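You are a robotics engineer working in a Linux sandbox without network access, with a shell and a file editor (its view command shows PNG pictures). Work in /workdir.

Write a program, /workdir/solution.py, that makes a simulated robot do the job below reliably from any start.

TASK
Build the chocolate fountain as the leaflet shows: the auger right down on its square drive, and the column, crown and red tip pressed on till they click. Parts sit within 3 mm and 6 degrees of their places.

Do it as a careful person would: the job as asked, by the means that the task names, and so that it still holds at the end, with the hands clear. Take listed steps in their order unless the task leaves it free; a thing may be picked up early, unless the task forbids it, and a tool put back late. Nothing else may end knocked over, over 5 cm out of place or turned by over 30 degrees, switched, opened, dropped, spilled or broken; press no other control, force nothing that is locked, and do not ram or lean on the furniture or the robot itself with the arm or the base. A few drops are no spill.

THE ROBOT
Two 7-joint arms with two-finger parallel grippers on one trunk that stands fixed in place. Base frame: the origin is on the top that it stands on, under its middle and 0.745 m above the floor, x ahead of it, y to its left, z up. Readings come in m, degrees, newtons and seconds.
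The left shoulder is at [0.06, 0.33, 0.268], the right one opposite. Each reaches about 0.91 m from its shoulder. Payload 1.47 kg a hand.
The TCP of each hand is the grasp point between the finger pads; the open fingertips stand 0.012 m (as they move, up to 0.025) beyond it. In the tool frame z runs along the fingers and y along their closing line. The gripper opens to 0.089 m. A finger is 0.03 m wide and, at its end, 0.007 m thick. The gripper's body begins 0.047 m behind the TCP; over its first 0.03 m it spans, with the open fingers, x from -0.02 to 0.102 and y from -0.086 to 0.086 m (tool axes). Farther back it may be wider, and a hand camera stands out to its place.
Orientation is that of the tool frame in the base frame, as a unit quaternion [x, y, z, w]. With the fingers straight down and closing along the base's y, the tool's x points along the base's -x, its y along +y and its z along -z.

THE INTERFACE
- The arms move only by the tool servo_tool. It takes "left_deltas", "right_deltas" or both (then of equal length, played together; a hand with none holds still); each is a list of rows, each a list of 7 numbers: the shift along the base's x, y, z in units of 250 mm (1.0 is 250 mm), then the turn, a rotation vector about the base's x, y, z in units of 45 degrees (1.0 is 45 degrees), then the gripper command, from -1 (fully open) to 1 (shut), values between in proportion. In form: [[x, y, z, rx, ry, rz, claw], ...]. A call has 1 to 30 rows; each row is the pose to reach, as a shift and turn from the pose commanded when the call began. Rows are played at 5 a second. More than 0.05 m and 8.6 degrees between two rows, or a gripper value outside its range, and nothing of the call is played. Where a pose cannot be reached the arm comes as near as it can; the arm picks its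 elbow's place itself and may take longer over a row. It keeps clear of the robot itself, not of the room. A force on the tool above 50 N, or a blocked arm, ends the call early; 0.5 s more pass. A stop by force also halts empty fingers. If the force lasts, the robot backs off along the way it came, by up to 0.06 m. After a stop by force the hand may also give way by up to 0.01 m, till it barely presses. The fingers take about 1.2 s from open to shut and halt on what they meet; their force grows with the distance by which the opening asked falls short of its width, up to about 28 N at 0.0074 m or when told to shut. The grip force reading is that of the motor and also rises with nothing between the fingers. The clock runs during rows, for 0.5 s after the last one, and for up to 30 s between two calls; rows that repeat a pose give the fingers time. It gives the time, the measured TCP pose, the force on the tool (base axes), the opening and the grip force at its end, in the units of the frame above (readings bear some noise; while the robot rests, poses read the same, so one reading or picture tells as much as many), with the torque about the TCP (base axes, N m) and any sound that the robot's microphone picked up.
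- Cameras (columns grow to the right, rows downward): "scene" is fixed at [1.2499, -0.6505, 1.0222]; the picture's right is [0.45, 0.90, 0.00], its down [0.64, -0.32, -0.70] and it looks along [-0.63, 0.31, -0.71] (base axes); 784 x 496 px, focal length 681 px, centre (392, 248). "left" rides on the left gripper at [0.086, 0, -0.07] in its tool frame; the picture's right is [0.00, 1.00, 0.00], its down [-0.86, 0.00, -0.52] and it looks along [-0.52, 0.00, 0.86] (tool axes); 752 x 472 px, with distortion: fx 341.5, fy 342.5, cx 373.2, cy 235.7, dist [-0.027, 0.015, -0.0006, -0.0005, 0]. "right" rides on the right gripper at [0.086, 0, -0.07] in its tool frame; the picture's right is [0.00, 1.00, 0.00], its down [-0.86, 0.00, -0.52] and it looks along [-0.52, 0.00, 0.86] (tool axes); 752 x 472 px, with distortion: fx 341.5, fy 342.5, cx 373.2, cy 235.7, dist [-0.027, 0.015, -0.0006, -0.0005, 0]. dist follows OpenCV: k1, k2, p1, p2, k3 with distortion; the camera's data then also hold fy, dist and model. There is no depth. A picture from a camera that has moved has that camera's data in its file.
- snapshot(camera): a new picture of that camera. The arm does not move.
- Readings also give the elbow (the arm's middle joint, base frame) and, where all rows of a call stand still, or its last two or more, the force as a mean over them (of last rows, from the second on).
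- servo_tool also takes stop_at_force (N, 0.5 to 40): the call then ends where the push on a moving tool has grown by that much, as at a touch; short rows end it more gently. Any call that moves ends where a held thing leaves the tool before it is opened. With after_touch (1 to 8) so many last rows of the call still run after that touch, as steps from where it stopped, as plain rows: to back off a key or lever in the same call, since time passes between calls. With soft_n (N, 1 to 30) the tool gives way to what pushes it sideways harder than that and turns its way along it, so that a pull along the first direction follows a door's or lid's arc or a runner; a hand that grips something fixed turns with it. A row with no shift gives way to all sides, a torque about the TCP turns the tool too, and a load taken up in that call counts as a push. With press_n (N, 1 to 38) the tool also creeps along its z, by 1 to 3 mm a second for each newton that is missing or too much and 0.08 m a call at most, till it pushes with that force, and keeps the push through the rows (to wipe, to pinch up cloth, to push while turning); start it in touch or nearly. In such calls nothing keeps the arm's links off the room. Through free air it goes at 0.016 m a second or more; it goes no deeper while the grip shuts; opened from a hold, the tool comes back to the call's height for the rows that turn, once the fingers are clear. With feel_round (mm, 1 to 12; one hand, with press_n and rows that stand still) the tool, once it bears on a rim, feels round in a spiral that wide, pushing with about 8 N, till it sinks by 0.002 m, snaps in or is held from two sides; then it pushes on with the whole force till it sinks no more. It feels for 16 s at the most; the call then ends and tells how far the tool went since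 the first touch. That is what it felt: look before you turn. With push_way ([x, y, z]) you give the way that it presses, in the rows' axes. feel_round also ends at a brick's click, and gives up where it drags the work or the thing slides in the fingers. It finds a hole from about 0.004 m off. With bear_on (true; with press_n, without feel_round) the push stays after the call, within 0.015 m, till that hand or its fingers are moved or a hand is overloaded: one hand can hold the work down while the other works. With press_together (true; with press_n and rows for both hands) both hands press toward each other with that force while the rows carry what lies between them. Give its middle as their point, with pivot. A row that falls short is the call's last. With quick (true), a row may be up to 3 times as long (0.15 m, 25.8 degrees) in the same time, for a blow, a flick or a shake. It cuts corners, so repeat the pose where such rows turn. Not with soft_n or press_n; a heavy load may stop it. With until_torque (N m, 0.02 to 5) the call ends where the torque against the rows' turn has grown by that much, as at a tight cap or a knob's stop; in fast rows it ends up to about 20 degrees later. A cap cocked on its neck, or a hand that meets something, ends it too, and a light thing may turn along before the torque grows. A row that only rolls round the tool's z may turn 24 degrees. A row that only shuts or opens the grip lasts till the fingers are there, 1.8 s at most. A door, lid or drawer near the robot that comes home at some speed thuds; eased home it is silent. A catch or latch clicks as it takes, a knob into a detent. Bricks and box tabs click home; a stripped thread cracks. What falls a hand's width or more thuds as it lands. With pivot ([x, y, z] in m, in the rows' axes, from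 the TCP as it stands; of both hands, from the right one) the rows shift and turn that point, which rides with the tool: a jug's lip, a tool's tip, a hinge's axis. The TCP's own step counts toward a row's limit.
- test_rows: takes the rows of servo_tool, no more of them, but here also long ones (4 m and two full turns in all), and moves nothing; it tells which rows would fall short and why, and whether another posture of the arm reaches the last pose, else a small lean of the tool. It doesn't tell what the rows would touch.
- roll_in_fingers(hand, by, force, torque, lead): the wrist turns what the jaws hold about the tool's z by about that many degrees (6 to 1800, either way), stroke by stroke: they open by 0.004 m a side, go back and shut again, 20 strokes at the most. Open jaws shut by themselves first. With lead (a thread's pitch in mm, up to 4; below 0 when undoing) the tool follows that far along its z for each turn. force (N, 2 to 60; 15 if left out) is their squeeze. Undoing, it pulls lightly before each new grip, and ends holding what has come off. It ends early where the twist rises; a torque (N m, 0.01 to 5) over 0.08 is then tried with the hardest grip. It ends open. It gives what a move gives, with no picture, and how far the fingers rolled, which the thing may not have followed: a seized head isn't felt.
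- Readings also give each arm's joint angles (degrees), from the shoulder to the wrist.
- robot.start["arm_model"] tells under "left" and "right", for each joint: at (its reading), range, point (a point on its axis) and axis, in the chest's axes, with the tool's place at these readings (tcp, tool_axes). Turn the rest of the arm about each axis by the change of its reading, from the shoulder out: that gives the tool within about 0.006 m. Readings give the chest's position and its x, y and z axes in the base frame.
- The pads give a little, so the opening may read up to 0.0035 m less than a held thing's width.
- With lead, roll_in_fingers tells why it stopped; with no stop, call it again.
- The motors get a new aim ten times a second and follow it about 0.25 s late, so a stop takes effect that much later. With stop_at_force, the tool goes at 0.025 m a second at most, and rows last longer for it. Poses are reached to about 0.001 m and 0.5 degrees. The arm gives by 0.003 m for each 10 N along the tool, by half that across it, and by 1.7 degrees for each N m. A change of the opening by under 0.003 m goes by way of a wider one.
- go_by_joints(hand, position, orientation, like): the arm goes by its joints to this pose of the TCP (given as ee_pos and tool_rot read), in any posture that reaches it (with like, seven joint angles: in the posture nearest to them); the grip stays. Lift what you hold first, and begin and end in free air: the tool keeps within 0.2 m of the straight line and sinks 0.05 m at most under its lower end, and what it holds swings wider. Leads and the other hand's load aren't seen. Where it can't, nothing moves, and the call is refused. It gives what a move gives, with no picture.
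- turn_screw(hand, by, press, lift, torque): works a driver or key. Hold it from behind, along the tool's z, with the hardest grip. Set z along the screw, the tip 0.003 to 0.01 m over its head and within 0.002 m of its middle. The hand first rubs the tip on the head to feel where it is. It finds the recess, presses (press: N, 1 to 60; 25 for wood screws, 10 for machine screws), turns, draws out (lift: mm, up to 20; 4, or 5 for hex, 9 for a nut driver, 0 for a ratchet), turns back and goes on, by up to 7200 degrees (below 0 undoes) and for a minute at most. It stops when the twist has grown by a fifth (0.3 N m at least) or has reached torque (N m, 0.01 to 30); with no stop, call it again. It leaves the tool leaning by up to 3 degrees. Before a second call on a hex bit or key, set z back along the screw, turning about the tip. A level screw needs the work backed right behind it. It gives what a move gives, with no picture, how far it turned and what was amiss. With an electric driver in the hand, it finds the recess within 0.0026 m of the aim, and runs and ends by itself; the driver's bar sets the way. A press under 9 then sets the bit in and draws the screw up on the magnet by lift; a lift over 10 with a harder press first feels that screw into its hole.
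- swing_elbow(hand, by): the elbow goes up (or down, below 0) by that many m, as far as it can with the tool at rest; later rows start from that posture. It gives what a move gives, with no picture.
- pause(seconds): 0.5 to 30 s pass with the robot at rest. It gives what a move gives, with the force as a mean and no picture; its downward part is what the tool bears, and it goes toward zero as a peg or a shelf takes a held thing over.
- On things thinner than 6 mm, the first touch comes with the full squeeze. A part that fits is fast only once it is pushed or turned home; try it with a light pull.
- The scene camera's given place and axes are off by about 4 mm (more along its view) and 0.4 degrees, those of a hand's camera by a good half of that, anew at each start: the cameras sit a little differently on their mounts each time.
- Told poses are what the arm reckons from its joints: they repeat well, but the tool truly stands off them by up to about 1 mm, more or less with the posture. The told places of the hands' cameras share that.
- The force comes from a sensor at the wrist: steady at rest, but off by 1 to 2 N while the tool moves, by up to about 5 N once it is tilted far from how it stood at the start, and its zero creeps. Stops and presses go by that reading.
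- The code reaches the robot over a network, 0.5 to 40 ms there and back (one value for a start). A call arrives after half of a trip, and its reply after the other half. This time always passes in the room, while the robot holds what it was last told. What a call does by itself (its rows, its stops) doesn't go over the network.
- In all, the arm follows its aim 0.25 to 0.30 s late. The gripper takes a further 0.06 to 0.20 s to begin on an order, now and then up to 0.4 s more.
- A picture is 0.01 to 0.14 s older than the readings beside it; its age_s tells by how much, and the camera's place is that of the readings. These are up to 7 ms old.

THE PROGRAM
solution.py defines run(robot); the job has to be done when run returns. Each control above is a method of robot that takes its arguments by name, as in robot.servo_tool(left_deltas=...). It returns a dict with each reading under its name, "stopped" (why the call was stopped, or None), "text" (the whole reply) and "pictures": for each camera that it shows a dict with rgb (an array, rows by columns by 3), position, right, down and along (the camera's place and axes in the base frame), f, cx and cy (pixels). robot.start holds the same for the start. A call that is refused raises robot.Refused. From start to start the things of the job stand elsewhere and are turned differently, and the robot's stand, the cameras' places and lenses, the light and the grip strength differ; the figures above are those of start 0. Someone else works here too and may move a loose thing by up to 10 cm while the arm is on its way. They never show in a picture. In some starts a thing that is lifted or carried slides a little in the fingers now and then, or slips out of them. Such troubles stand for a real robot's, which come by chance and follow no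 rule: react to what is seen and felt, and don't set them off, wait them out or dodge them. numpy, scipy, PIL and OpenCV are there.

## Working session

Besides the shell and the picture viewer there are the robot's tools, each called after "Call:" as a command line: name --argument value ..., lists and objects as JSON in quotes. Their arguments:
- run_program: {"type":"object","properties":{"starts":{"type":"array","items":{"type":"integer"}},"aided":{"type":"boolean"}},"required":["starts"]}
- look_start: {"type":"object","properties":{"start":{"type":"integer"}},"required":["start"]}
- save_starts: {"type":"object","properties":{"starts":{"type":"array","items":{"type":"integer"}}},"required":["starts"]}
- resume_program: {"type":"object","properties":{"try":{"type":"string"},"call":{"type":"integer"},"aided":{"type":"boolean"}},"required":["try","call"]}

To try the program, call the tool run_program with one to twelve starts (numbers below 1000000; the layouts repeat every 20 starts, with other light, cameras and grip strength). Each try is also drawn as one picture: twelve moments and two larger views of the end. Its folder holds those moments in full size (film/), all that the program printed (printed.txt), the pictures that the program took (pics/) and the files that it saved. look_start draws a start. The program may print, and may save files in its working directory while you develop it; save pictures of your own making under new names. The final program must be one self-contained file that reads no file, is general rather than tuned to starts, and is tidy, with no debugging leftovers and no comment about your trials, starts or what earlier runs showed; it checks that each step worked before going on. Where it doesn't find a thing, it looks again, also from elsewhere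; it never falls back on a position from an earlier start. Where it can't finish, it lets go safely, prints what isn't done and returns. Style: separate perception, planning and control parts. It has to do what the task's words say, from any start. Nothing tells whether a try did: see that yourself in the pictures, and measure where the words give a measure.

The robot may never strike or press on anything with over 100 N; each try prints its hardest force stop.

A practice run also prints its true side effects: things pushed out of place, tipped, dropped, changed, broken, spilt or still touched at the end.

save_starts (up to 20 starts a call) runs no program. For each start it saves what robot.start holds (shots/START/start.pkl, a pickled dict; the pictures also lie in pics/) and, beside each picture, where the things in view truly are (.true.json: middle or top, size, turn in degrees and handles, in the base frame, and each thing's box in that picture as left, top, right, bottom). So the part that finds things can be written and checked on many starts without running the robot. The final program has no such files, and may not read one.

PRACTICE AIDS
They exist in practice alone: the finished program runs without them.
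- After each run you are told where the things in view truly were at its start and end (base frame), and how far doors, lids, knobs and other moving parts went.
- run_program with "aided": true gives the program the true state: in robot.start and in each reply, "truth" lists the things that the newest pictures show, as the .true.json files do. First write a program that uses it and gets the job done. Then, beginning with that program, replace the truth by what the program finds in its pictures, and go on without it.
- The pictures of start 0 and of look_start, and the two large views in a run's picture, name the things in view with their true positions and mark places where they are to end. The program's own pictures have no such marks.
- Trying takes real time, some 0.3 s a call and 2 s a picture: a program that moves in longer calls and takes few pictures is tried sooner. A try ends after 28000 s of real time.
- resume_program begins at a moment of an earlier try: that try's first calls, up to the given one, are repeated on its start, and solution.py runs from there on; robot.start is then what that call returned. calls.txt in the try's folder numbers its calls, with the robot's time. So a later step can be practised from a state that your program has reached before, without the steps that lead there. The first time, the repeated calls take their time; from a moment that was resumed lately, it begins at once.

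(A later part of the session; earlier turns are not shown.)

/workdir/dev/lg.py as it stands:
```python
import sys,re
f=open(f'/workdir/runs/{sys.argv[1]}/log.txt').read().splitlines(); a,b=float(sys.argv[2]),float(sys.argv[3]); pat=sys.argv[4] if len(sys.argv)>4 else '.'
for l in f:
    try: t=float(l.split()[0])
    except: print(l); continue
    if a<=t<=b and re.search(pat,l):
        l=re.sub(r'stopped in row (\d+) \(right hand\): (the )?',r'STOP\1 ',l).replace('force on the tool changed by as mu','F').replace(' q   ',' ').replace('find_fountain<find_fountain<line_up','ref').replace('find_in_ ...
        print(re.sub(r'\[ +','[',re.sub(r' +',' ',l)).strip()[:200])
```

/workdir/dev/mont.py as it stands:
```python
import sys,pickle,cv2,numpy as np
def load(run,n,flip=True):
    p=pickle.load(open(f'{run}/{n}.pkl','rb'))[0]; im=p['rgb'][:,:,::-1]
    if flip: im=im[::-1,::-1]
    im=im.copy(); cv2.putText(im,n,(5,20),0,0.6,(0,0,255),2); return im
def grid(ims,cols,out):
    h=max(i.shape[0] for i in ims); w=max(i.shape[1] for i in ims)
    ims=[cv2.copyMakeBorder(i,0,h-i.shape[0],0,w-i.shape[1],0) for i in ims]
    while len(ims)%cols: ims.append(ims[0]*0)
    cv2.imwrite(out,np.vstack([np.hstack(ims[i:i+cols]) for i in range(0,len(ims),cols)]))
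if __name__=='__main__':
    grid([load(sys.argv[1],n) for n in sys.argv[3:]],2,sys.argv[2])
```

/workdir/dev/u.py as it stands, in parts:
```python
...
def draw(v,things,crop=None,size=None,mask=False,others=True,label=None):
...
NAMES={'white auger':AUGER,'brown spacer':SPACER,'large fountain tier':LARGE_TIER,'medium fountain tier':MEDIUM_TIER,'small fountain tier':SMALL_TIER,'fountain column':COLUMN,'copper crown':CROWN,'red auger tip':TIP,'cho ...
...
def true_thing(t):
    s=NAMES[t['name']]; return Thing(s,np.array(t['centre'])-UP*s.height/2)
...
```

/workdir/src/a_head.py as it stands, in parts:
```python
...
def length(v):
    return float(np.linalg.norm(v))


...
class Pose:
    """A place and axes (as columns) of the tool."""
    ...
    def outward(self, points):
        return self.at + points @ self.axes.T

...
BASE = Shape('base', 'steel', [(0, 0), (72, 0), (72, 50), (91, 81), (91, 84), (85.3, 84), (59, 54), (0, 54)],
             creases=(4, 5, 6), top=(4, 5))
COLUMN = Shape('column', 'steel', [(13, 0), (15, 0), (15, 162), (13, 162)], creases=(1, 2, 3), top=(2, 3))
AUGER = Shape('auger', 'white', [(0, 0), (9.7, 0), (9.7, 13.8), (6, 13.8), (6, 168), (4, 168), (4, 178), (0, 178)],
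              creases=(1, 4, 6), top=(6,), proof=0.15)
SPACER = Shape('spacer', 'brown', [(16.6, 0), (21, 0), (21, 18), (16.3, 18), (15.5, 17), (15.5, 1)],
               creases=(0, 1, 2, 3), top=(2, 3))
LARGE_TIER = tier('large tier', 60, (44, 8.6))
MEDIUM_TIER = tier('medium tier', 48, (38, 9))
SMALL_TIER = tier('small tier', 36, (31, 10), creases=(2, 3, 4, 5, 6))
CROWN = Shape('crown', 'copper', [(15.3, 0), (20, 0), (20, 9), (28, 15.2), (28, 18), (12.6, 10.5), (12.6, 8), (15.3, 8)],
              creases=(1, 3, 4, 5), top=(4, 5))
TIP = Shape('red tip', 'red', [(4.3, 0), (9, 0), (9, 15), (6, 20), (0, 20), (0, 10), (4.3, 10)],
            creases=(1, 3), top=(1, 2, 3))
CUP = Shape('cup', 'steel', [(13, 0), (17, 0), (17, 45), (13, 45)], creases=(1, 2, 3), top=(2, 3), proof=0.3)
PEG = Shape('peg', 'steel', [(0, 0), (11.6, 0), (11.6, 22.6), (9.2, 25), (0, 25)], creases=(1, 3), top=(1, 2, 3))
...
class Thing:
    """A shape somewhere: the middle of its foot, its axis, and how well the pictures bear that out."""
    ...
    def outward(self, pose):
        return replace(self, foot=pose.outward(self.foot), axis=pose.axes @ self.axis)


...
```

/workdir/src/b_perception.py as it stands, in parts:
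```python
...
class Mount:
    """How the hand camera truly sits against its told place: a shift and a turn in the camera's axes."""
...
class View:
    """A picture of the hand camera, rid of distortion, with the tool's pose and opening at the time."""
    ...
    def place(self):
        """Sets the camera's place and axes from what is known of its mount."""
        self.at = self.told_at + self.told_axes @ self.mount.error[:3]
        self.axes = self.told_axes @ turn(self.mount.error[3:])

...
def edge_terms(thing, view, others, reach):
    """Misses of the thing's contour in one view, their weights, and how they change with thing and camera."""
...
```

```bash
cd /workdir && python3 dev/lg.py 011_start48 0 150 | cut -c1-170 | head -120
```

```text
1.9 #1 park_left_arm [269.4 260. 420. ] [20. 0.1 -0.2] F [-0.7 -0.1 0.1] w88.8
7.8 #2 travel<survey [571.2 -129.6 313.4] [180. -11.9 -0.1] F [0. 0.3 0.1] w88.8 q [-36, 10, 64, 100, -15, 65, 32]
8.7 #3 raise_elbow<travel<survey [571.2 -129.9 313.3] [179.9 -11.9 -0.1] F [0.1 0. -0.3] w88.8 q [-36, 9, 64, 100, -15, 65, 32]
8.7 #4 LOOK 1 survey
11.9 #5 travel<survey [686.3 -346. 298.8] [100.1 -8.1 0.2] F [0.6 -0.3 -0.1] w88.8 q [-20, 36, 37, 61, -29, 89, 92]
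12.9 #6 raise_elbow<travel<survey [686.1 -345.5 298.9] [100.2 -8. 0.1] F [-0.1 0.2 0. ] w88.8 q [-14, 33, 27, 62, -22, 87, 89]
12.9 #7 LOOK 2 survey
15.3 #8 travel<survey [500.4 -324.5 297.9] [90.2 22. -0. ] F [0.3 -0.4 0. ] w88.8 q [-37, -6, 25, 113, 24, 78, 71]
16.2 #9 raise_elbow<travel<survey [500.7 -324.3 297.8] [90.2 22. -0. ] F [0.2 0.2 0.1] w88.8 q [-37, -6, 25, 112, 24, 78, 71]
16.2 #10 LOOK 3 survey
18.6 #11 travel<survey [288.7 -279.1 330. ] [69.5 -0.2 -0. ] F [0. -0.3 -0.3] w88.8 q [-34, -57, 26, 137, 21, 96, 93]
20.0 #12 raise_elbow<travel<survey [288.9 -279.3 329.8] [69.6 -0.1 0.1] F [0.2 -0.3 -0.2] w88.8 q [0, -48, 7, 138, 5, 90, 115]
20.0 #13 LOOK 4 survey
22.5 #14 travel<survey [352.5 -76.9 297.1] [100.4 -27.6 0. ] F [0.1 0.2 -0.1] w88.8 q [5, -5, 46, 110, -16, 91, 132]
23.4 #15 raise_elbow<travel<survey [352.5 -77.3 297.2] [100.4 -27.6 0. ] F [0.1 0.1 -0.1] w88.8 q [5, -5, 46, 110, -16, 91, 132]
23.4 #16 LOOK 5 survey
23.4 #16 SURVEY mount [0.3 2.4 -1.9] [-3.3 0.2 0.1] done 0
23.4 #16 base@[488.9 -255.1 10. ] t0.0 s0.74
23.4 #16 spacer@[218.7 -234. 10. ] t0.0 s0.83
23.4 #16 crown@[647.1 -346.3 10. ] t0.0 s0.80
23.4 #16 spacer@[765.5 -152.3 10. ] t0.0 s0.75
23.4 #16 spacer@[323.1 -367.5 5.1] t15.4 s0.68
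23.4 #16 large tier@[378.9 -99.9 10. ] t0.0 s0.63
23.4 #16 red tip@[670.2 -145.1 10. ] t0.0 s0.61
23.4 #16 medium tier@[586.3 -64.4 10. ] t0.0 s0.58
23.4 #16 small tier@[179.6 -26.5 5.9] t13.0 s0.58
23.4 #16 column@[202.9 -310. 10. ] t0.0 s0.51
23.4 #16 auger@[726.1 -89. 10.8] t2.8 s0.30
23.4 #16 peg@[288.7 -304.9 10. ] t0.0 s0.52
23.4 #16 cup@[719.8 -84.6 10. ] t0.0 s0.46
44.6 #17 travel<hover<take [209.1 -308.4 236.8] [-164.9 33.9 -0.1] F [-0.6 -0.3 -0.2] w50.1 q [31, -36, -16, 146, -6, 102, 6]
44.6 #17 HOVER take k 0 merit 1.67 slack 17.2
44.6 #18 LOOK 6 sight<take
44.6 #18 locate sight<take column@[203.4 -310.3 9.3] t0.1 s0.65 err[-1.4 -0.4 -0.7] tt0 moved [0.7 -0.5 -0.7] 0.1deg
45.7 #19 move<take [209.3 -308.9 236.9] [-165. 33.8 -0.1] F [0.1 -0.6 -0.1] w50.1
48.9 #20 feel<take [209.2 -308.8 177. ] [-165.4 33.8 0.5] F [0. -0.4 -0.1] w50.1
48.9 #21 LOOK 7 sight<take
48.9 #21 locate sight<take column@[204.2 -310.1 9.6] t0.5 s0.60 err[-1.5 -0.3 -0.4] tt0 moved [-0.1 0.1 -0.4] 0.5deg
50.4 #22 set_opening<take [209.2 -308.7 177. ] [-165.4 33.8 0.5] F [-0.2 -0.4 0. ] w29.6
51.7 #23 move<come_out<take [209.1 -309. 236.9] [-165.4 33.8 0.5] F [-0.3 -0.4 -1. ] w29.6 foot[203.7 -311.7 69.9]
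56.6 #24 travel<hover<put_on [486.2 -260.1 275.4] [60.3 34.1 -0.3] F [-0.3 0.1 -0.5] w29.6 q [9, -20, -11, 137, 34, 50, 98] foot[490.3 -254.5 108.4]
56.6 #24 HOVER put_on k 0 merit 2.00 slack 22.0
56.6 #25 LOOK 8 line_up<put_on
56.6 #25 locate inhand<line_up<put_on column@[489.6 -253.2 104.8] t0.6 s0.60 err[-0.3 3.7 -1.2] tt1 moved [-1. 1.4 -3.6] 0.3deg
56.6 #25 locate ref base@[488.4 -256.1 9.5] t0.0 s0.73 err[-1.6 -1.1 -0.5] tt0 moved [-0.5 -1. -0.5] 0.0deg
56.6 #25 fountain base@[488.4 -256.1 9.6] t0.0 s0.73 err[-1.6 -1.1 -0.4] tt0 [0.73]
57.8 #26 move<line_up<put_on [487.1 -263.4 277.8] [59.8 33.9 0.4] F [-0.3 0.4 -0.8] w29.6 foot[488.7 -256.3 107.2]
60.3 #27 feel<lower<put_on [487.5 -262.7 253.9] [60. 33.9 0.3] F [0.1 0.3 0.7] w29.6 foot[489.2 -255.7 83.3] STOP10 F
61.3 #28 move<put_on [486.8 -262.9 268.5] [59.8 33.8 0.4] F [-0.2 -0.1 -0.8] w29.6 foot[488.1 -256. 97.9]
61.3 #29 LOOK 9 line_up<put_on
61.3 #29 locate inhand<line_up<put_on column@[488.1 -256.2 97.8] t0.4 s0.61 err[0.6 3. -1.2] tt0 moved [0.4 0.1 -0.1] 0.3deg
61.3 #29 locate ref base@[488.6 -256. 9.8] t0.0 s0.71 err[-1.4 -1. -0.2] tt0 moved [0.2 0.1 -0.2] 0.0deg
61.3 #29 fountain base@[488.6 -256. 9.8] t0.0 s0.71 err[-1.4 -1. -0.2] tt0 [0.71]
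62.4 #30 move<line_up<put_on [485.7 -262.7 262.1] [59.8 33.8 0.4] F [0.2 0.2 -0.5] w29.6 foot[487. -256. 91.4]
64.4 #31 feel<lower<put_on [486.5 -262.7 253.8] [59.8 33.9 0.4] F [-0.1 0.4 0.5] w29.6 foot[488.1 -255.8 83.1] STOP7 Fc
65.3 #32 move<put_on [486.4 -263.1 268.2] [59.8 33.8 0.4] F [-0.2 0.2 -0.9] w29.6 foot[487.7 -256.4 97.5]
65.3 #33 LOOK 10 line_up<put_on
65.3 #33 locate inhand<line_up<put_on column@[488.3 -255.1 98.2] t0.9 s0.65 err[0.6 3.8 -0.8] tt0 moved [-0.6 0. 0.7] 1.2deg
65.3 #33 locate ref base@[487.7 -255.5 9.9] t0.0 s0.70 err[-2.3 -0.5 -0.1] tt0 moved [-0.8 0.5 -0.1] 0.0deg
65.3 #33 fountain base@[487.7 -255.5 9.9] t0.0 s0.70 err[-2.3 -0.5 -0.1] tt0 [0.7]
66.5 #34 move<line_up<put_on [487.2 -260.6 262.6] [59.9 33. 0.3] F [0. -0.1 -0.7] w29.6 foot[488.3 -254.7 92.5]
67.5 #35 move<put_on [488.2 -259.7 262.2] [59.9 33. 0.3] F [-0.4 0.2 -0.7] w29.6 foot[489.3 -253.8 92.1]
69.4 #36 feel<lower<put_on [488.7 -259.4 253.7] [60. 33. 0.4] F [0. 0.4 0.8] w29.6 foot[489.4 -253.5 83.6] STOP7 Fc
70.3 #37 move<put_on [488.1 -259.8 267.6] [59.8 33.1 0.4] F [0. 0.1 -0.7] w29.6 foot[489. -253.7 97.6]
70.3 #38 LOOK 11 line_up<put_on
70.3 #38 locate inhand<line_up<put_on column@[487.6 -256.1 96.9] t1.3 s0.60 err[-0.3 3.5 -1.1] tt1 moved [-0.1 -0.6 -0.6] 1.5deg
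70.3 #38 locate ref base@[487.8 -255.7 9.6] t0.0 s0.69 err[-2.2 -0.7 -0.4] tt0 moved [0.1 -0.2 -0.4] 0.0deg
70.3 #38 fountain base@[487.8 -255.8 9.6] t0.0 s0.70 err[-2.2 -0.8 -0.4] tt0 [0.7]
71.5 #39 move<line_up<put_on [486.4 -262.7 262.5] [60.1 34.2 0.1] F [-0.2 0. -0.7] w29.6 foot[488.3 -256.5 91.9]
72.5 #40 move<put_on [485.7 -263.5 262.2] [59.9 34.2 0.2] F [0.3 0.2 -0.4] w29.6 foot[487.5 -257.2 91.6]
74.3 #41 feel<lower<put_on [485.2 -264. 253.7] [59.9 34.2 0.2] F [-0.2 0.6 0.8] w29.6 foot[487. -257.7 83.1] STOP7 Fc
75.3 #42 move<put_on [485.1 -264.3 268.4] [59.9 34.2 0.2] F [0.2 0.3 -0.5] w29.6 foot[486.9 -258. 97.8]
75.3 #43 LOOK 12 line_up<put_on
75.3 #43 locate inhand<line_up<put_on column@[487.2 -257.1 98.2] t0.3 s0.64 err[-0. 3.6 -0.8] tt0 moved [0.1 0.3 0.4] 0.5deg
75.3 #43 locate ref base@[488.1 -255.5 9.6] t0.0 s0.72 err[-1.9 -0.5 -0.4] tt0 moved [0.3 0.2 -0.4] 0.0deg
75.3 #43 fountain base@[488.1 -255.5 9.6] t0.0 s0.72 err[-1.9 -0.5 -0.4] tt0 [0.72]
76.4 #44 move<line_up<put_on [486.4 -261.8 261.8] [60.1 34.1 0.2] F [0.2 0.1 -0.5] w29.6 foot[488.4 -254.7 91.6]
77.4 #45 move<put_on [485.5 -261.1 261.7] [59.9 34.2 0.2] F [0.2 0.1 -0.2] w29.6 foot[487.6 -253.9 91.5]
79.5 #46 feel<lower<put_on [485.6 -260.9 252.2] [60. 34.3 0.1] F [0.1 0.3 -0.8] w29.6 foot[488.1 -253.4 82. ] STOP8 Fc
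80.5 #47 move<put_on [485.1 -261. 268.6] [60. 33.8 0.2] F [0.1 0.1 -0.5] w29.6 foot[486.6 -254.6 98.3]
80.5 #48 LOOK 13 line_up<put_on
80.5 #48 locate inhand<line_up<put_on column@[489. -251.2 98.4] t1.4 s0.57 err[-0.1 4.1 -0.6] tt1 moved [1.3 1.6 0. ] 1.5deg
80.5 #48 locate ref base@[488.4 -255.3 9.5] t0.0 s0.73 err[-1.6 -0.3 -0.5] tt0 moved [0.3 0.2 -0.5] 0.0deg
80.5 #48 fountain base@[488.4 -255.3 9.5] t0.0 s0.74 err[-1.6 -0.3 -0.5] tt0 [0.74]
81.6 #49 move<line_up<put_on [487.5 -260.9 261.5] [59.8 32.9 0.6] F [0.1 -0.4 -0.4] w29.6 foot[489.2 -253.1 91.2]
82.6 #50 move<put_on [488.7 -262.5 261.8] [59.8 32.9 0.6] F [0. 0.1 -0.5] w29.6 foot[490.4 -254.7 91.5]
84.4 #51 feel<lower<put_on [488.9 -261.8 254. ] [59.8 32.9 0.6] F [-0.3 0.5 0.6] w29.6 foot[490.6 -254. 83.7] STOP6 Fc
85.3 #52 move<put_on [488.4 -261.9 267.6] [60. 32.6 0.1] F [-0.1 0.2 -0.9] w29.6 foot[490.8 -255.3 97.2]
85.3 #53 LOOK 14 line_up<put_on
85.3 #53 locate inhand<line_up<put_on column@[490.1 -257.9 97.1] t0.7 s0.61 err[-0.3 1.9 -0.9] tt0 moved [-0.8 -1.5 -0.1] 0.8deg
85.3 #53 locate ref base@[488.2 -255.7 9.5] t0.0 s0.73 err[-1.8 -0.7 -0.5] tt0 moved [-0.2 -0.4 -0.5] 0.0deg
85.3 #53 fountain base@[488.2 -255.7 9.5] t0.0 s0.73 err[-1.8 -0.7 -0.5] tt0 [0.73]
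86.5 #54 move<line_up<put_on [487. -262.1 262.7] [59.7 32.7 0.7] F [0.4 -0.1 -0.7] w29.6 foot[487.4 -257.2 92.2]
86.5 #54 SETBACK the column does not go on
87.5 #55 move<come_out [487.4 -261.6 274.7] [59.7 32.7 0.7] F [0.1 0.2 -0.7] w29.6 foot[487.8 -256.7 104.2]
92.2 #56 travel<survey [570.3 -130. 313.4] [179.5 -11.5 0.1] F [-0.1 0.5 -1. ] w29.6 q [20, 4, 3, 100, -5, 64, 25] foot[685.9 -131.4 188. ]
92.2 #57 LOOK 15 survey
94.9 #58 travel<survey [651.5 -284.3 306.3] [124. -9.2 0.2] F [0.2 -0.9 -0.5] w0.0 q [13, 20, -7, 79, -5, 76, 63] foot[712.6 -376.4 176.4] STOP11 held thing left the tool
96.4 #59 set_opening<check_grip<travel [651.1 -280.1 307.5] [124.4 -9.2 -0. ] F [-0.3 0.1 -0.2] w41.6 q [13, 19, -7, 79, -5, 76, 63]
96.4 #59 SETBACK the column is not in the fingers
99.8 #60 travel<survey [570.3 -130.3 314. ] [-179.8 -12.2 0.4] F [0.2 0.3 0.3] w88.8 q [19, 4, 3, 100, -6, 63, 25]
99.8 #61 LOOK 16 survey
103.4 #62 travel<survey [686.8 -346.1 298.3] [99.7 -7.8 -0.4] F [0.2 -0.2 0.2] w88.8 q [8, 31, -11, 63, -1, 83, 79]
103.4 #63 LOOK 17 survey
105.8 #64 travel<survey [500.5 -323.8 297.4] [90.1 21.8 -0.2] F [0.1 -0.1 0.2] w88.8 q [2, -5, -12, 113, 21, 76, 74]
105.8 #65 LOOK 18 survey
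108.2 #66 travel<survey [289.4 -279.6 329.9] [69.8 -0.1 0.2] F [0.4 0.1 -0.2] w88.8 q [0, -48, 7, 138, 5, 90, 115]
108.2 #67 LOOK 19 survey
110.7 #68 travel<survey [352.5 -76.9 297.9] [99.9 -27.3 -0. ] F [0.3 0. 0.1] w88.8 q [4, -5, 46, 110, -16, 91, 132]
111.5 #69 raise_elbow<travel<survey [352.6 -76.7 297.9] [99.9 -27.3 -0. ] F [0.4 0.2 0.1] w88.8 q [4, -5, 46, 110, -16, 91, 132]
111.5 #70 LOOK 20 survey
131.1 #71 travel<survey [306.4 -179.2 294.7] [-159.9 -20.3 -0.2] F [0. 0.2 0.2] w88.8 q [40, -56, -3, 154, -10, 62, 20]
131.1 #72 LOOK 21 survey
134.3 #73 travel<survey [420.1 -212.6 276. ] [-89.6 -10.4 0.4] F [-0.1 -0.3 0.2] w88.8 q [66, -32, -44, 131, -14, 68, -60]
135.8 #74 raise_elbow<travel<survey [420.3 -213. 276. ] [-89.8 -10.4 0.3] F [0.1 -0.2 0.2] w88.8 q [23, -21, -10, 131, 6, 67, -78]
135.8 #75 LOOK 22 survey
138.7 #76 travel<survey [679.4 -212.9 276.6] [-89.9 -10. -0.1] F [0.1 -0.2 0. ] w88.8 q [15, 32, -13, 66, 17, 82, -88]
138.7 #77 LOOK 23 survey
145.4 #78 travel<survey [684.7 -233.5 317.9] [59.7 4.2 -0.1] F [0.4 0.1 0.1] w88.8 q [31, 38, -44, 57, 29, 91, 116]
146.5 #79 travel<survey [685.1 -235.2 317.5] [45.3 5.2 0. ] F [-0.2 0.2 0.2] w88.8 q [34, 37, -47, 60, 30, 88, 129]
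```

```bash
cd /workdir && cat dev/u.py && python3 - <<'E'
import pickle
d=pickle.load(open('runs/011_start48/v008.pkl','rb'))
print(d.keys()); 
for t in d['truth']: print(t)
E
```

```text
import sys,pickle,glob,time,json,types
sys.path.insert(0,'/workdir/dev')
from mont import grid
def src(): return ''.join(open(f).read() for f in sorted(glob.glob('/workdir/src/*.py')))
open('/workdir/tmp/fount.py','w').write(src()); sys.path.insert(0,'/workdir/tmp')
import fount
from fount import *
np.set_printoptions(precision=2,suppress=True,linewidth=200)
CAMAX=np.array([[0,1,0],[-0.856,0,-0.517],[-0.517,0,0.856]]).T
def mkview(pic,w,mount):
    A=np.array([pic[k] for k in('right','down','along')]).T; R=Rotation.from_matrix(A@CAMAX.T).as_matrix()
    return View(pic,Pose(np.array(pic['position'])-R@CAMERA,R),w,mount)
def old(run,n,w,mount): return mkview(pickle.load(open(f'/workdir/runs/{run}/{n}.pkl','rb'))[0],w,mount)
def draw(v,things,crop=None,size=None,mask=False,others=True,label=None):
    im=(255*(v.rgb[...,::-1]/255)**0.8).astype(np.uint8).copy()
    if mask: im[cv2.morphologyEx(v.fingers.astype(np.uint8),cv2.MORPH_GRADIENT,np.ones((2,2)))>0]=(255,0,255)
    P=[contour(t,v,[o for o in things if o is not t] if others else ())[1] for t in things]
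    lo=np.zeros(2,int); hi=v.size; f=1
    if crop is not None:
        t=crop; A=v.project(t.middle+np.array([[a*t.shape.radius,b*t.shape.radius,c*t.shape.height/2] for a in(-1,1) for b in(-1,1) for c in(-1,1)])@np.array([*across(t.axis),t.axis]))
        c=(A.min(0)+A.max(0))/2; h=min((A.max(0)-A.min(0)).max()/2+6,300); lo=(c-h).astype(int); hi=lo+int(2*h); f=size/int(2*h)
        im=cv2.warpAffine(im,np.array([[f,0,(0.5-lo[0])*f-0.5],[0,f,(0.5-lo[1])*f-0.5]]),(size,size),flags=cv2.INTER_CUBIC)
    for p in P:
        for q in ((p-lo+0.5)*f-0.5).clip(-99,9999): cv2.circle(im,(int(q[0]*16),int(q[1]*16)),14,(0,255,0),-1,cv2.LINE_AA,4)
    im=im[::-1,::-1].copy()
    if label: cv2.putText(im,label,(4,16),0,0.5,(0,0,255),1)
    return im
NAMES={'white auger':AUGER,'brown spacer':SPACER,'large fountain tier':LARGE_TIER,'medium fountain tier':MEDIUM_TIER,'small fountain tier':SMALL_TIER,'fountain column':COLUMN,'copper crown':CROWN,'red auger tip':TIP,'chocolate fountain base':BASE}
def survey(n):
    d=pickle.load(open(f'/workdir/data/survey_{n}.pkl','rb')); m=Mount()
    views=[mkview(v[0],OPEN,m) for v in d['views']]; T={}
    for tl in [d['start']['truth'],d['scene'][1]]+[v[2] for v in d['views']]:
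        for t in tl: T[(t['name'],round(t['centre'][0],2),round(t['centre'][1],2))]=t
    return views,m,list(T.values())
def true_thing(t):
    s=NAMES[t['name']]; return Thing(s,np.array(t['centre'])-UP*s.height/2)
ALL=sorted(int(f.split('_')[-1][:-4]) for f in glob.glob('/workdir/data/survey_*.pkl'))
def layout(n):
    T={}
    for f in glob.glob(f'/workdir/shots/{n}/pics/*.true.json'):
        for t in json.load(open(f))['things']: T[(t['name'],round(t['centre'][0],2),round(t['centre'][1],2))]=t
    T=list(T.values()); b=true_thing([t for t in T if t['name']=='chocolate fountain base'][0]); c=b.foot[:2]+[0,0.06]
    B=Board(c,0,(0.62,0.31)); lf=([t for t in T if 'leaflet' in t['name']] or [dict(centre=[0.6,0.12,0],yaw=0)])[0]
    low=np.array([0,-0.55]); P=ground_grid(low,(1.15,0.2),0.002); L=(P[...,:2]-lf['centre'][:2])@np.array([level(lf['yaw'])[:2],level(lf['yaw']+90)[:2]]).T
    S=Leaflet((np.array(lf['centre'])-0.0965*level(lf['yaw']+90))[:2],lf['yaw']); loose=[]
    for t in T:
        if t['name'] in NAMES and NAMES[t['name']] is not BASE:
            s=NAMES[t['name']]; m=np.array(t['centre']); ax=UP.copy()
            if t['tilt']>2: ax=B.beyond(m)[1]*np.sin(np.radians(t['tilt']))+UP*np.cos(np.radians(t['tilt']))
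            th=Thing(s,m-ax*s.height/2,ax)
            if t['tilt']>2: th=Thing(s,th.foot*[1,1,0]+UP*s.foot_radius*np.sin(np.radians(t['tilt'])),ax)
            loose.append(th)
    return World(B,S,b,0,tuple(loose),(Thing(CUP,np.r_[c+[.23,.11],.01]),Thing(PEG,np.r_[c+[-.2,-.11],.01])))
dict_keys(['pic', 'at', 'axes', 'w', 'mount', 'truth', 'jpg', 'who', 'held', 'done', 'things'])
{'name': 'white auger', 'centre': [0.72, -0.085, 0.099], 'size': [0.023, 0.023, 0.178], 'yaw': 0.0, 'tilt': 0, 'foot_top_z': [0.01, 0.188]}
{'name': 'brown spacer', 'centre': [0.22, -0.234, 0.019], 'size': [0.042, 0.042, 0.018], 'yaw': 33.0, 'tilt': 0, 'foot_top_z': [0.01, 0.028]}
{'name': 'large fountain tier', 'centre': [0.38, -0.1, 0.023], 'size': [0.12, 0.12, 0.026], 'yaw': 0.0, 'tilt': 0, 'foot_top_z': [0.01, 0.036]}
{'name': 'brown spacer', 'centre': [0.324, -0.37, 0.014], 'size': [0.042, 0.042, 0.018], 'yaw': -34.0, 'tilt': 15, 'foot_top_z': [-0.002, 0.03]}
{'name': 'medium fountain tier', 'centre': [0.587, -0.065, 0.023], 'size': [0.096, 0.096, 0.026], 'yaw': 175.0, 'tilt': 0, 'foot_top_z': [0.01, 0.036]}
{'name': 'brown spacer', 'centre': [0.766, -0.153, 0.019], 'size': [0.042, 0.042, 0.018], 'yaw': -49.0, 'tilt': 0, 'foot_top_z': [0.01, 0.028]}
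{'name': 'small fountain tier', 'centre': [0.18, -0.024, 0.019], 'size': [0.072, 0.072, 0.026], 'yaw': -23.0, 'tilt': 12, 'foot_top_z': [-0.004, 0.043]}
{'name': 'fountain column', 'centre': [0.489, -0.257, 0.187], 'size': [0.03, 0.03, 0.162], 'yaw': 27.0, 'tilt': 1, 'foot_top_z': [0.105, 0.268]}
{'name': 'copper crown', 'centre': [0.648, -0.346, 0.019], 'size': [0.056, 0.056, 0.018], 'yaw': 121.0, 'tilt': 0, 'foot_top_z': [0.01, 0.028]}
{'name': 'red auger tip', 'centre': [0.671, -0.145, 0.02], 'size': [0.018, 0.018, 0.02], 'yaw': -119.0, 'tilt': 0, 'foot_top_z': [0.01, 0.03]}
{'name': 'chocolate fountain base', 'centre': [0.49, -0.255, 0.052], 'size': [0.182, 0.182, 0.084], 'yaw': 0.0, 'tilt': 0, 'foot_top_z': [0.01, 0.094]}
{'name': 'blue party board', 'centre': [0.49, -0.195, 0.028], 'size': [0.62, 0.31, 0.055], 'yaw': 0.0, 'tilt': 0, 'foot_top_z': [0.0, 0.055]}
{'name': 'chocolate fountain leaflet', 'centre': [0.576, 0.107, 0.133], 'size': [0.42, 0.193, 0.265], 'yaw': 2.0, 'tilt': 0, 'foot_top_z': [0.0, 0.265]}
```

```bash
cd /workdir && python3 dev/lg.py 011_start43 0 9999 'locate sight|SETBACK' | cut -c1-170 | head -40; python3 dev/lg.py 011_start43 365 445 'travel|move|feel|SURVEY|@' | cut -c1-170
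```

```text
46.8 #17 locate sight<take column@[407.2 -339.3 9.5] t0.1 s0.64 err[0.1 -1.3 -0.5] tt0 moved [0.5 0.5 -0.5] 0.1deg
51.1 #20 locate sight<take column@[407.1 -339.7 9.7] t0.1 s0.59 err[0.2 -1.5 -0.3] tt0 moved [0. -0.2 -0.3] 0.1deg
73.6 #35 locate sight<take auger@[769.7 -86.4 9.9] t0.4 s0.39 err[-0.7 -1.8 -0.1] tt0 moved [-0.8 -0.9 0.5] 0.4deg
78.8 #38 locate sight<take auger@[768.9 -87. 10.2] t0.3 s0.39 err[-0.7 -1.8 0.2] tt0 moved [-0. 0.1 0.4] 0.7deg
114.0 #55 locate sight<take spacer@[330. -274.2 9.2] t0.2 s0.76 err[-0. -1.3 -0.8] tt0 moved [-0.3 0.9 -0.8] 0.2deg
118.3 #58 locate sight<take spacer@[330. -273.9 9.7] t0.4 s0.54 err[-0. -1. -0.3] tt0 moved [0. 0.3 -0.3] 0.4deg
118.3 #58 SETBACK the spacer is not where it was
188.9 #87 locate sight<take spacer@[329.7 -274.2 8.8] t0.2 s0.74 err[-0.3 -1.2 -1.2] tt0 moved [-0.8 1. -1.2] 0.2deg
193.1 #90 locate sight<take spacer@[329.9 -273.7 9.3] t0.5 s0.56 err[-0. -0.8 -0.7] tt0 moved [0.3 0.4 -0.7] 0.5deg
193.1 #90 SETBACK the spacer is not where it was
265.9 #122 locate sight<take spacer@[329.8 -274.3 8.8] t0.3 s0.75 err[-0.2 -1.4 -1.2] tt0 moved [-0.5 0.7 -1.2] 0.3deg
270.2 #125 locate sight<take spacer@[329.8 -274.1 9.6] t0.6 s0.56 err[-0.1 -1.2 -0.4] tt0 moved [0. 0.2 -0.4] 0.6deg
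300.0 #145 locate sight<take large tier@[430.8 -101.5 10.2] t0.1 s0.72 err[0.8 -1.5 0.2] tt0 moved [0.6 0.5 0.2] 0.1deg
304.2 #148 locate sight<take large tier@[432. -99.5 8.8] t1.6 s0.22 err[18.7 59.3 -1.2] tt0 moved [0.9 1.8 -1.2] 1.6deg
304.2 #148 SETBACK the large tier is not where it was
376.0 #179 locate sight<take large tier@[413.6 -159.5 10.1] t0.2 s0.73 err[0.6 -0.4 0.1] tt0 moved [0.2 1.2 0.1] 0.2deg
380.2 #182 locate sight<take large tier@[413.4 -159.4 9.9] t0.1 s0.67 err[0.4 -0.4 -0.1] tt0 moved [-0.2 -0. -0.1] 0.1deg
383.6 #184 SETBACK the hand finds no way there
469.3 #215 locate sight<take spacer@[223.9 -227.1 6.9] t21.8 s0.75 err[0.6 -2. -0.7] tt22 moved [0. 0. 1.5] 1.5deg
473.6 #218 locate sight<take spacer@[223.8 -227.9 6.5] t23.8 s0.75 err[0.2 -3.1 -1.3] tt22 moved [-0.4 -1.1 -0.5] 2.6deg
512.9 #236 locate sight<take medium tier@[674.3 -84. 10.5] t0.1 s0.75 err[0.3 -1. 0.5] tt0 moved [-0.1 0.7 0.5] 0.1deg
517.2 #239 locate sight<take medium tier@[674.3 -83.8 10.5] t0.3 s0.65 err[0.4 -0.8 0.5] tt0 moved [0.1 0.1 0.5] 0.3deg
545.4 #252 SETBACK no spacer is to be seen within reach
613.3 #280 locate sight<take spacer@[836.2 -265.9 9.9] t0.4 s0.69 err[0.2 -0.9 -0.1] tt0 moved [-0.3 1. -0.1] 0.4deg
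617.5 #283 locate sight<take spacer@[836.2 -266.2 10.2] t0.0 s0.76 err[0.2 -1.2 0.2] tt0 moved [0.1 -0.2 0.2] 0.0deg
645.1 #301 locate sight<take small tier@[302.4 -125.9 9.7] t0.2 s0.63 err[0.4 -1.9 -0.3] tt0 moved [0.4 -0.1 -0.3] 0.2deg
649.4 #304 locate sight<take small tier@[302.9 -125.8 10.2] t0.4 s0.68 err[0.8 -1.8 0.2] tt0 moved [0.4 0. 0.2] 0.4deg
672.7 #317 locate sight<take crown@[684.1 -255.4 9.7] t0.5 s0.77 err[0. -1.4 -0.3] tt0 moved [0.2 0.3 -0.3] 0.5deg
676.9 #320 locate sight<take crown@[684.5 -255.7 10.5] t0.3 s0.67 err[0.5 -1.7 0.5] tt0 moved [0.5 -0.3 0.5] 0.3deg
699.8 #332 locate sight<take red tip@[695.2 -177.4 9.3] t1.2 s0.72 err[0.1 -0.6 -0.7] tt0 moved [-0. 1.3 -0.7] 1.2deg
704.0 #335 locate sight<take red tip@[695.1 -176.1 8. ] t1.3 s0.70 err[0.1 0.7 -2. ] tt0 moved [-0.1 1.2 -2. ] 1.3deg
376.0 #178 travel<hover<take [415.5 -153.3 114.1] [-105. 41.9 -0.1] F [-0.2 -0.1 0. ] w61.5 q [57, 22, -19, 111, -16, 81, -30]
376.0 #179 locate sight<take large tier@[413.6 -159.5 10.1] t0.2 s0.73 err[0.6 -0.4 0.1] tt0 moved [0.2 1.2 0.1] 0.2deg
377.1 #180 move<take [415.3 -153.2 113. ] [-105.1 41.9 -0. ] F [-0.3 0.1 0. ] w61.5
380.2 #181 feel<take [416. -152.5 53.8] [-105.4 42.1 0.5] F [-0.3 0.1 -0.2] w61.5
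380.2 #182 locate sight<take large tier@[413.4 -159.4 9.9] t0.1 s0.67 err[0.4 -0.4 -0.1] tt0 moved [-0.2 -0. -0.1] 0.1deg
383.6 #184 move<come_out<take [415.6 -152.7 113.8] [-105. 42.4 0.3] F [-0.3 -0.2 -0.9] w40.5 foot[413.9 -159.9 69.8]
399.3 #185 travel<survey [353. -76.9 298. ] [100. -28. -0.3] F [-0.3 0. -0.8] w40.5 q [47, -3, 6, 109, -19, 93, 135] foot[360. -115.2 276.2]
399.3 #186 locate find_things<survey spacer@[679.8 -85.2 10. ] t0.4 s0.67 err[139.7 170.7 -74. ] tt0 moved [0.6 -0. 0. ] 0.3deg
399.3 #186 locate find_things<survey medium tier@[672.5 -86.2 9.6] t0.6 s0.64 err[-1.4 -3.2 -0.4] tt0 moved [0.1 0. -0.2] 0.2deg
399.3 #186 locate find_things<survey red tip@[693.1 -180.6 9.9] t1.0 s0.63 err[-2.1 -3.5 -0.1] tt0 moved [0.1 0. -0.1] 0.5deg
399.3 #186 locate find_things<survey spacer@[221.8 -228.3 5.3] t21.8 s0.58 err[-2.5 -3.5 -2.4] tt22 moved [-0.2 -0.1 -0.5] 0.2deg
399.3 #186 locate find_things<survey peg@[373.4 -60.6 10.1] t0.5 s0.51 moved [-0.1 0.1 0. ] 0.2deg
399.3 #186 locate find_things<survey spacer@[293.5 -109.8 9.9] t0.1 s0.40 err[72.4 115.2 2.9] tt22 moved [0.5 -1.9 -0.1] 0.1deg
399.3 #186 locate find_things<survey cup@[294.6 -105.3 10.1] t1.3 s0.35 moved [-5.1 6.8 0.1] 0.9deg
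399.3 #186 locate auger_in<convincing<find_things auger@[293.9 -91.8 10.8] t4.9 s0.18 err[-247.9 156.9 -53.5] tt0 moved [-2.5 6.1 0.4] 4.9deg
399.3 #186 locate find_things<survey crown@[716.1 54.9 -0.1] t0.2 s0.28 err[32.2 308.9 -10.1] tt0 moved [-5.7 -2.7 -0.2] 0.5deg
399.3 #186 locate find_things<survey spacer@[751.1 -85. 10.1] t0.1 s0.27 err[-84.8 180. 0.1] tt0 moved [2.3 2.7 0.1] 0.1deg
399.3 #186 locate find_things<survey spacer@[690. -251.9 10. ] t0.4 s0.36 err[-146. 13.2 -0. ] tt0 moved [-0.6 0.8 -0. ] 0.2deg
399.3 #186 locate find_things<survey spacer@[720.2 61.3 -0. ] t0.2 s0.37 err[-115.8 326.3 -10. ] tt0 moved [1.5 -1.2 -0. ] 0.2deg
399.3 #186 locate find_things<survey spacer@[713.7 52.9 -0.1] t1.1 s0.40 err[-122.5 318. -10.1] tt0 moved [-6.7 1.6 -0.1] 0.7deg
399.3 #186 locate find_things<survey spacer@[711.2 52.7 -0.1] t0.7 s0.40 err[-124.9 317.7 -10.1] tt0 moved [-3.3 -5.7 -0.1] 0.4deg
399.3 #186 locate find_things<survey crown@[536.3 57.4 -0.2] t0.3 s0.33 err[-147.7 311.5 -10.2] tt0 moved [-6.3 -4.1 -0.2] 0.3deg
399.3 #186 locate find_things<survey spacer@[421.7 -34.8 8.4] t24.5 s0.28 err[-117.7 224.9 -76.4] tt0 moved [0.7 2.8 0.2] 2.1deg
399.3 #186 locate find_things<survey small tier@[717.3 50.3 0.1] t0.8 s0.30 err[415.4 174.2 -9.9] tt0 moved [6.9 -1.1 0.1] 0.4deg
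399.3 #186 locate find_things<survey crown@[716.1 54.9 -0.1] t0.2 s0.28 err[32.2 308.9 -10.1] tt0 moved [-5.7 -2.7 -0.2] 0.5deg
399.3 #186 locate find_things<survey small tier@[719.4 51. -0.3] t0.3 s0.30 err[417.3 175.1 -10.3] tt0 moved [-6.1 -2.6 -0.3] 0.2deg
399.3 #186 locate find_things<survey small tier@[685.1 -258.1 10.1] t0.2 s0.29 err[383.1 -134.2 0.1] tt0 moved [0.3 -6.4 0.1] 0.3deg
399.3 #186 locate find_things<survey crown@[712.7 50. -0.2] t1.9 s0.35 err[29. 304.1 -10.2] tt0 moved [1.5 -4. -0. ] 0.5deg
399.3 #186 locate find_things<survey spacer@[751.1 -85. 10.1] t0.1 s0.27 err[-84.8 180. 0.1] tt0 moved [2.3 2.7 0.1] 0.1deg
399.3 #186 locate find_things<survey small tier@[721.8 54.1 0.1] t0.6 s0.30 err[419.9 178.2 -9.9] tt0 moved [6.8 -3.4 0. ] 0.7deg
407.5 #187 travel<survey [306.1 -180.1 293.9] [-160.2 -20.1 0.1] F [-0.2 0.2 -1. ] w40.5 q [65, -61, -20, 153, -30, 70, 39] foot[339.6 -168.1 267. ]
408.6 #188 raise_elbow<travel<survey [306.1 -180. 294.3] [-160.2 -20. 0.1] F [-0.2 0. -1.1] w40.5 q [51, -57, -11, 154, -19, 65, 29] foot[339.5 -168. 267.3]
411.8 #190 travel<survey [420.4 -212.7 276.3] [-89.7 -10.2 0.3] F [-0.3 0.1 -0.7] w40.5 q [79, -41, -53, 130, -24, 72, -50] foot[420.5 -182.3 243.7]
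413.2 #191 raise_elbow<travel<survey [420.3 -212.4 276.1] [-89.8 -10.2 0.3] F [-0.3 0.1 -1.4] w40.5 q [42, -24, -26, 131, 0, 67, -71] foot[420.4 -182. 243.5]
416.0 #193 travel<survey [680.3 -212.3 275.9] [-89.8 -9.9 -0.1] F [-0.5 0.2 -1. ] w40.5 q [26, 35, -30, 65, 27, 84, -92] foot[680.1 -182.1 243.1]
417.0 #194 raise_elbow<travel<survey [680.1 -212.3 276. ] [-89.8 -9.8 -0.2] F [0. 0.2 -0.8] w40.5 q [18, 33, -18, 65, 19, 82, -89] foot[679.8 -182.1 243.2]
423.8 #196 travel<survey [684.6 -234.2 318.7] [59.9 4.1 -0.1] F [-0.2 0. -0.6] w40.5 q [33, 40, -49, 56, 32, 92, 114] foot[673.9 -252.8 279.6]
424.9 #197 travel<survey [684.7 -234.4 317.3] [44.8 5. 0.1] F [-0.2 -0.2 -0.9] w40.5 q [36, 39, -51, 60, 33, 89, 128] foot[669.9 -249. 277.8]
426.1 #198 raise_elbow<travel<survey [684.9 -234.4 317.1] [45. 5. 0.] F [-0.2 0.2 -1. ] w40.5 q [24, 32, -28, 61, 18, 85, 135] foot[670.2 -249.1 277.6]
430.1 #200 travel<survey [363.8 -307.4 289.9] [149.9 -15. 0. ] F [-0.2 0.4 -0.5] w40.5 q [35, -47, -17, 146, -26, 72, 59] foot[392.4 -324. 259.9]
430.1 #201 SURVEY mount [0.2 0.6 1.6] [-1. -2.1 -0.8] done 3
430.1 #201 base@[540.3 -257. 10. ] t0.0 s0.63
430.1 #201 medium tier@[674.4 -84.7 10. ] t0.0 s0.56
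430.1 #201 red tip@[695. -179.1 10. ] t0.0 s0.39
430.1 #201 spacer@[224.1 -227.1 5.5] t23.3 s0.58
430.1 #201 crown@[683.5 -255.2 10. ] t0.0 s0.55
430.1 #201 cup@[770.4 -86.6 10. ] t0.0 s0.51
430.1 #201 peg@[340.2 -306.9 10. ] t0.0 s0.57
443.8 #202 travel<hover<put_on [536.4 -263.5 300.4] [60. 42.1 -0. ] F [-0.2 -0.1 -1.1] w40.5 q [30, -15, -33, 129, 38, 49, 94] foot[540. -257.3 256.4]
444.6 #203 raise_elbow<travel<hover [536.5 -263.6 300.1] [60.1 42.1 -0.1] F [0. 0.3 -1.1] w40.5 q [30, -15, -33, 129, 38, 49, 94] foot[540.1 -257.4 256.1]
444.6 #204 locate inhand<line_up<put_on large tier@[539.7 -259.1 256.1] t0.9 s0.58 err[-0.3 -0.9 0.1] tt0 moved [-0.5 -1.6 0. ] 0.6deg
444.6 #204 locate ref column@[539.9 -256.3 64.2] t0.0 s0.54 err[-0.1 -1.2 0.2] tt0 moved [-0.4 0.7 0.2] 0.0deg
444.6 #204 fountain base@[539.6 -256.9 9.3] t0.0 s0.71 err[-0.4 -1.9 -0.7] tt0 [0.71, 0.5, 0.0]
```

```bash
cd /workdir && cat >> dev/u.py <<'E'
SH={s.name:s for s in (BASE,COLUMN,AUGER,SPACER,LARGE_TIER,MEDIUM_TIER,SMALL_TIER,CROWN,TIP,CUP,PEG)}
def vload(run,n,mount=None):
    d=pickle.load(open(f'/workdir/runs/{run}/v{n:03d}.pkl','rb'))
    if mount is None: mount=Mount(); mount.error=d['mount'].copy()
    v=View(dict(d['pic'],rgb=cv2.imdecode(d['jpg'],1)),Pose(d['at'],d['axes']),d['w'],mount)
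    d['things']=[Thing(SH[a],b,c) for a,b,c in d['things']]
    d['held']=d['held'] and Thing(SH[d['held'][0]],*d['held'][1:])
    d['true']=[true_thing(t) for t in d['truth'] or [] if t['name'] in NAMES and t['tilt']==0 and t['name']!='white auger' and t['foot_top_z'][0]<0.012]
    return v,d
def nviews(run): return len(glob.glob(f'/workdir/runs/{run}/v*.pkl'))
E
cat > tmp/m1.py <<'E'
import sys; sys.path.insert(0,'dev')
from u import *
for run,ns in (('011_start48',range(1,11)),('011_start40',range(1,30)),('011_start43',range(1,22))):
    m=Mount(); V=[vload(run,n,m) for n in ns]; m.error=V[-1][1]['mount'].copy(); print(run,'est',m.error[:3]*1e3,np.degrees(m.error[3:]))
    for reach in (3,2,1.5,1.5):
        A=[];b=[];w=[]
        for v,d in V:
            v.place(); oth=d['things']+([d['held'].outward(v.tool)] if d['held'] else [])
            for t in d['true']:
                miss,wt,bt,bc=edge_terms(t,v,[o for o in oth if length(o.middle-t.middle)>0.01],reach)
                A.append(np.c_[bc,bt[:,:3]]); b.append(miss); w.append(wt)
        A=np.vstack(A);b=np.concatenate(b);w=np.concatenate(w); s=np.zeros(9); P=np.diag([0]*6+[1/1e-3**2]*3)
        for sc in (1.5,1,.7,.7):
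            W=A.T*(w/(1+((b-A@s)/sc)**2)); s=np.linalg.solve(W@A+P,W@b)
        m.error=m.error+s[:6]
    print('   truthfit',m.error[:3]*1e3,np.degrees(m.error[3:]),'world off',s[6:]*1e3)
E
OMP_NUM_THREADS=1 python3 tmp/m1.py
```

```text
011_start48 est [ 0.29  2.42 -1.89] [-0.33  0.02  0.01]
   truthfit [-0.38  2.12 -0.67] [-0.31  0.11  0.07] world off [-0.77  0.04 -0.6 ]
011_start40 est [ 2.2   2.77 -2.29] [-0.08 -0.04 -0.05]
   truthfit [ 1.62  1.84 -1.78] [-0.2  -0.12 -0.02] world off [-0.33 -0.2  -0.29]
011_start43 est [-0.26 -0.96  1.06] [-0.4  -0.15 -0.05]
   truthfit [-0.6  -1.54  1.  ] [-0.49 -0.13 -0.07] world off [ 0.17 -1.15 -0.13]
```

```bash
cd /workdir && cat > tmp/m2.py <<'E'
import sys; sys.path.insert(0,'dev')
from u import *
v,d=vload('011_start48',9)
h=d['held'].outward(v.tool)
im=draw(v,[h,*d['things']]); 
v2,d2=vload('011_start48',7)
im2=draw(v2,d2['things'])
cv2.imwrite('tmp/a.png',np.vstack([im,im2]))
E
OMP_NUM_THREADS=1 python3 tmp/m2.py
```

```text
(no output)
```

View /workdir/tmp/a.png

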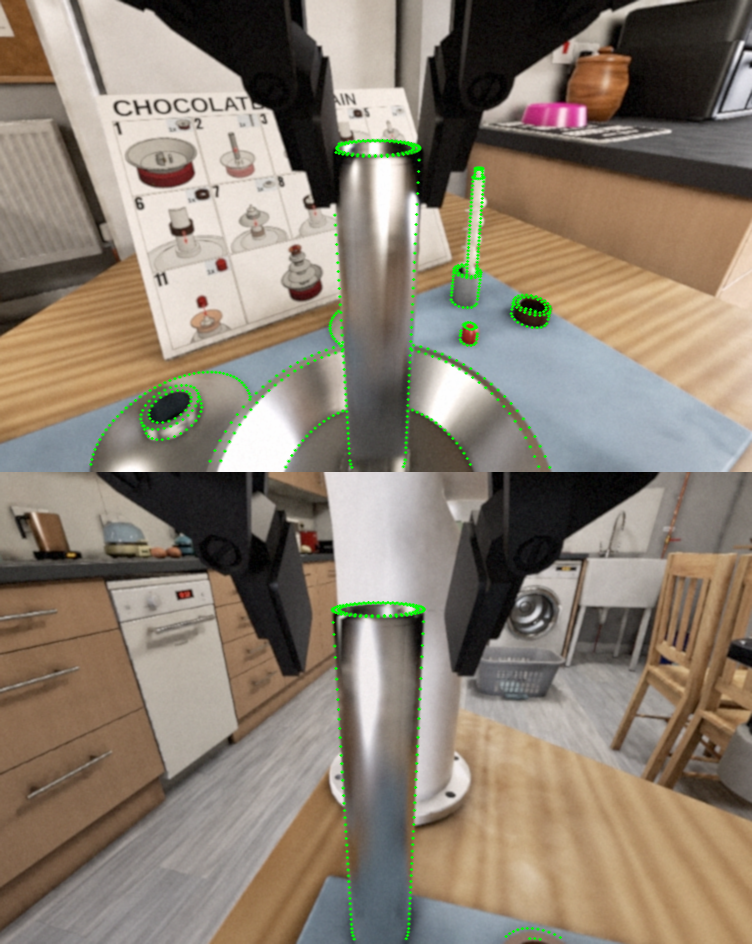

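```bash
cd /workdir && sed -n 24,30p runs/011_start48/calls.txt | cut -c1-200; cat > solution.py <<'E'
import numpy as np
def show(r):
    print(r['time_s'], np.round(np.array(r['right_ee_pos'])*1e3,1), r['right_force'], r['right_grip_width'], r['stopped'], r.get('heard'))
    print('   ', [l for l in r['text'].splitlines() if not l.startswith(('left','right','chest','time'))][:6], [k for k in r if not k.startswith(('left','right','chest'))])
def truth(robot):
    for t in robot.snapshot(camera='right')['truth']:
        if 'column' in t['name'] or 'base' in t['name']: print(t['name'],t['centre'],t['tilt'])
def run(robot):
    show(robot.start); truth(robot)
    show(robot.servo_tool(right_deltas=[[0,0,0,0,0,0,1]]*3, press_n=10, feel_round=7, push_way=[0,0,-1])); truth(robot)
    show(robot.pause(seconds=0.5))
E
```

```text
24 56.6 s servo_tool
25 56.6 s snapshot
26 57.8 s servo_tool
27 60.3 s servo_tool
28 61.3 s servo_tool
29 61.3 s snapshot
30 62.4 s servo_tool
```

Call:
resume_program --try "011_start48" --call 27 --aided true

```text
start 48: the program ran to its end; ended at 79 s after 4 calls; force stops 0; side effects: choc column is still touched; picture: runs/012_start48/film.png
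truly, at the start (base frame, m): white auger middle [0.72, -0.085, 0.099], turned 0.0 degrees; brown spacer middle [0.22, -0.234, 0.019], turned 33.0 degrees; large fountain tier middle [0.38, -0.1, 0.023], turned 0.0 degrees; brown spacer middle [0.324, -0.37, 0.014], turned -34.0 degrees; medium fountain tier middle [0.587, -0.065, 0.023], turned 175.0 degrees; brown spacer middle [0.766, -0.153, 0.019], turned -49.0 degrees; small fountain tier middle [0.18, -0.024, 0.019], turned -23.0 degrees; fountain column middle [0.205, -0.31, 0.091], turned 165.0 degrees; copper crown middle [0.648, -0.346, 0.019], turned 121.0 degrees; red auger tip middle [0.671, -0.145, 0.02], turned -119.0 degrees; chocolate fountain base middle [0.49, -0.255, 0.052], turned 0.0 degrees; chocolate fountain leaflet middle [0.576, 0.107, 0.133], turned 2.0 degrees; blue party board middle [0.49, -0.195, 0.028], turned 0.0 degrees
truly, at the end (base frame, m): white auger middle [0.72, -0.085, 0.099], turned 0.0 degrees; brown spacer middle [0.22, -0.234, 0.019], turned 33.0 degrees; large fountain tier middle [0.38, -0.1, 0.023], turned 0.0 degrees; brown spacer middle [0.324, -0.37, 0.014], turned -34.0 degrees; medium fountain tier middle [0.587, -0.065, 0.023], turned 175.0 degrees; brown spacer middle [0.766, -0.153, 0.019], turned -49.0 degrees; small fountain tier middle [0.18, -0.024, 0.019], turned -23.0 degrees; fountain column middle [0.487, -0.257, 0.165], turned 28.0 degrees; copper crown middle [0.648, -0.346, 0.019], turned 121.0 degrees; red auger tip middle [0.671, -0.145, 0.02], turned -119.0 degrees; chocolate fountain base middle [0.49, -0.255, 0.052], turned 0.0 degrees; blue party board middle [0.49, -0.195, 0.028], turned 0.0 degrees; chocolate fountain leaflet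 middle [0.576, 0.107, 0.133], turned 2.0 degrees
60.3 [ 487.4 -262.8  253.9] [0.1, 0.3, 0.7] 0.0296 stopped in row 10 (right hand): the force on the tool changed by as much as was asked; the commanded pose now lies on the row's line, as far along as the tool got None
    ["stopped in row 10 (right hand): the force on the tool changed by as much as was asked; the commanded pose now lies on the row's line, as far along as the tool got"] ['stopped', 'text', 'time_s', 'stopped in row 10 (right hand)', 'truth', 'pictures', 'arm_model']
fountain column [0.489, -0.259, 0.165] 0
chocolate fountain base [0.49, -0.255, 0.052] 0
77.5 [ 484.9 -258.1  250.2] [1.9, -0.4, 6.2] 0.0296 None None
    ['the right tool went since the first touch: [-0.0033, 0.0047, -0.0036]'] ['stopped', 'text', 'time_s', 'the right tool went since the first touch', 'truth', 'pictures']
fountain column [0.488, -0.257, 0.165] 2
chocolate fountain base [0.49, -0.255, 0.052] 0
78.6 [ 484.8 -257.9  250.1] [1.8, -0.5, 6.3] 0.0296 None None
    [] ['stopped', 'text', 'time_s', 'truth', 'pictures']
```

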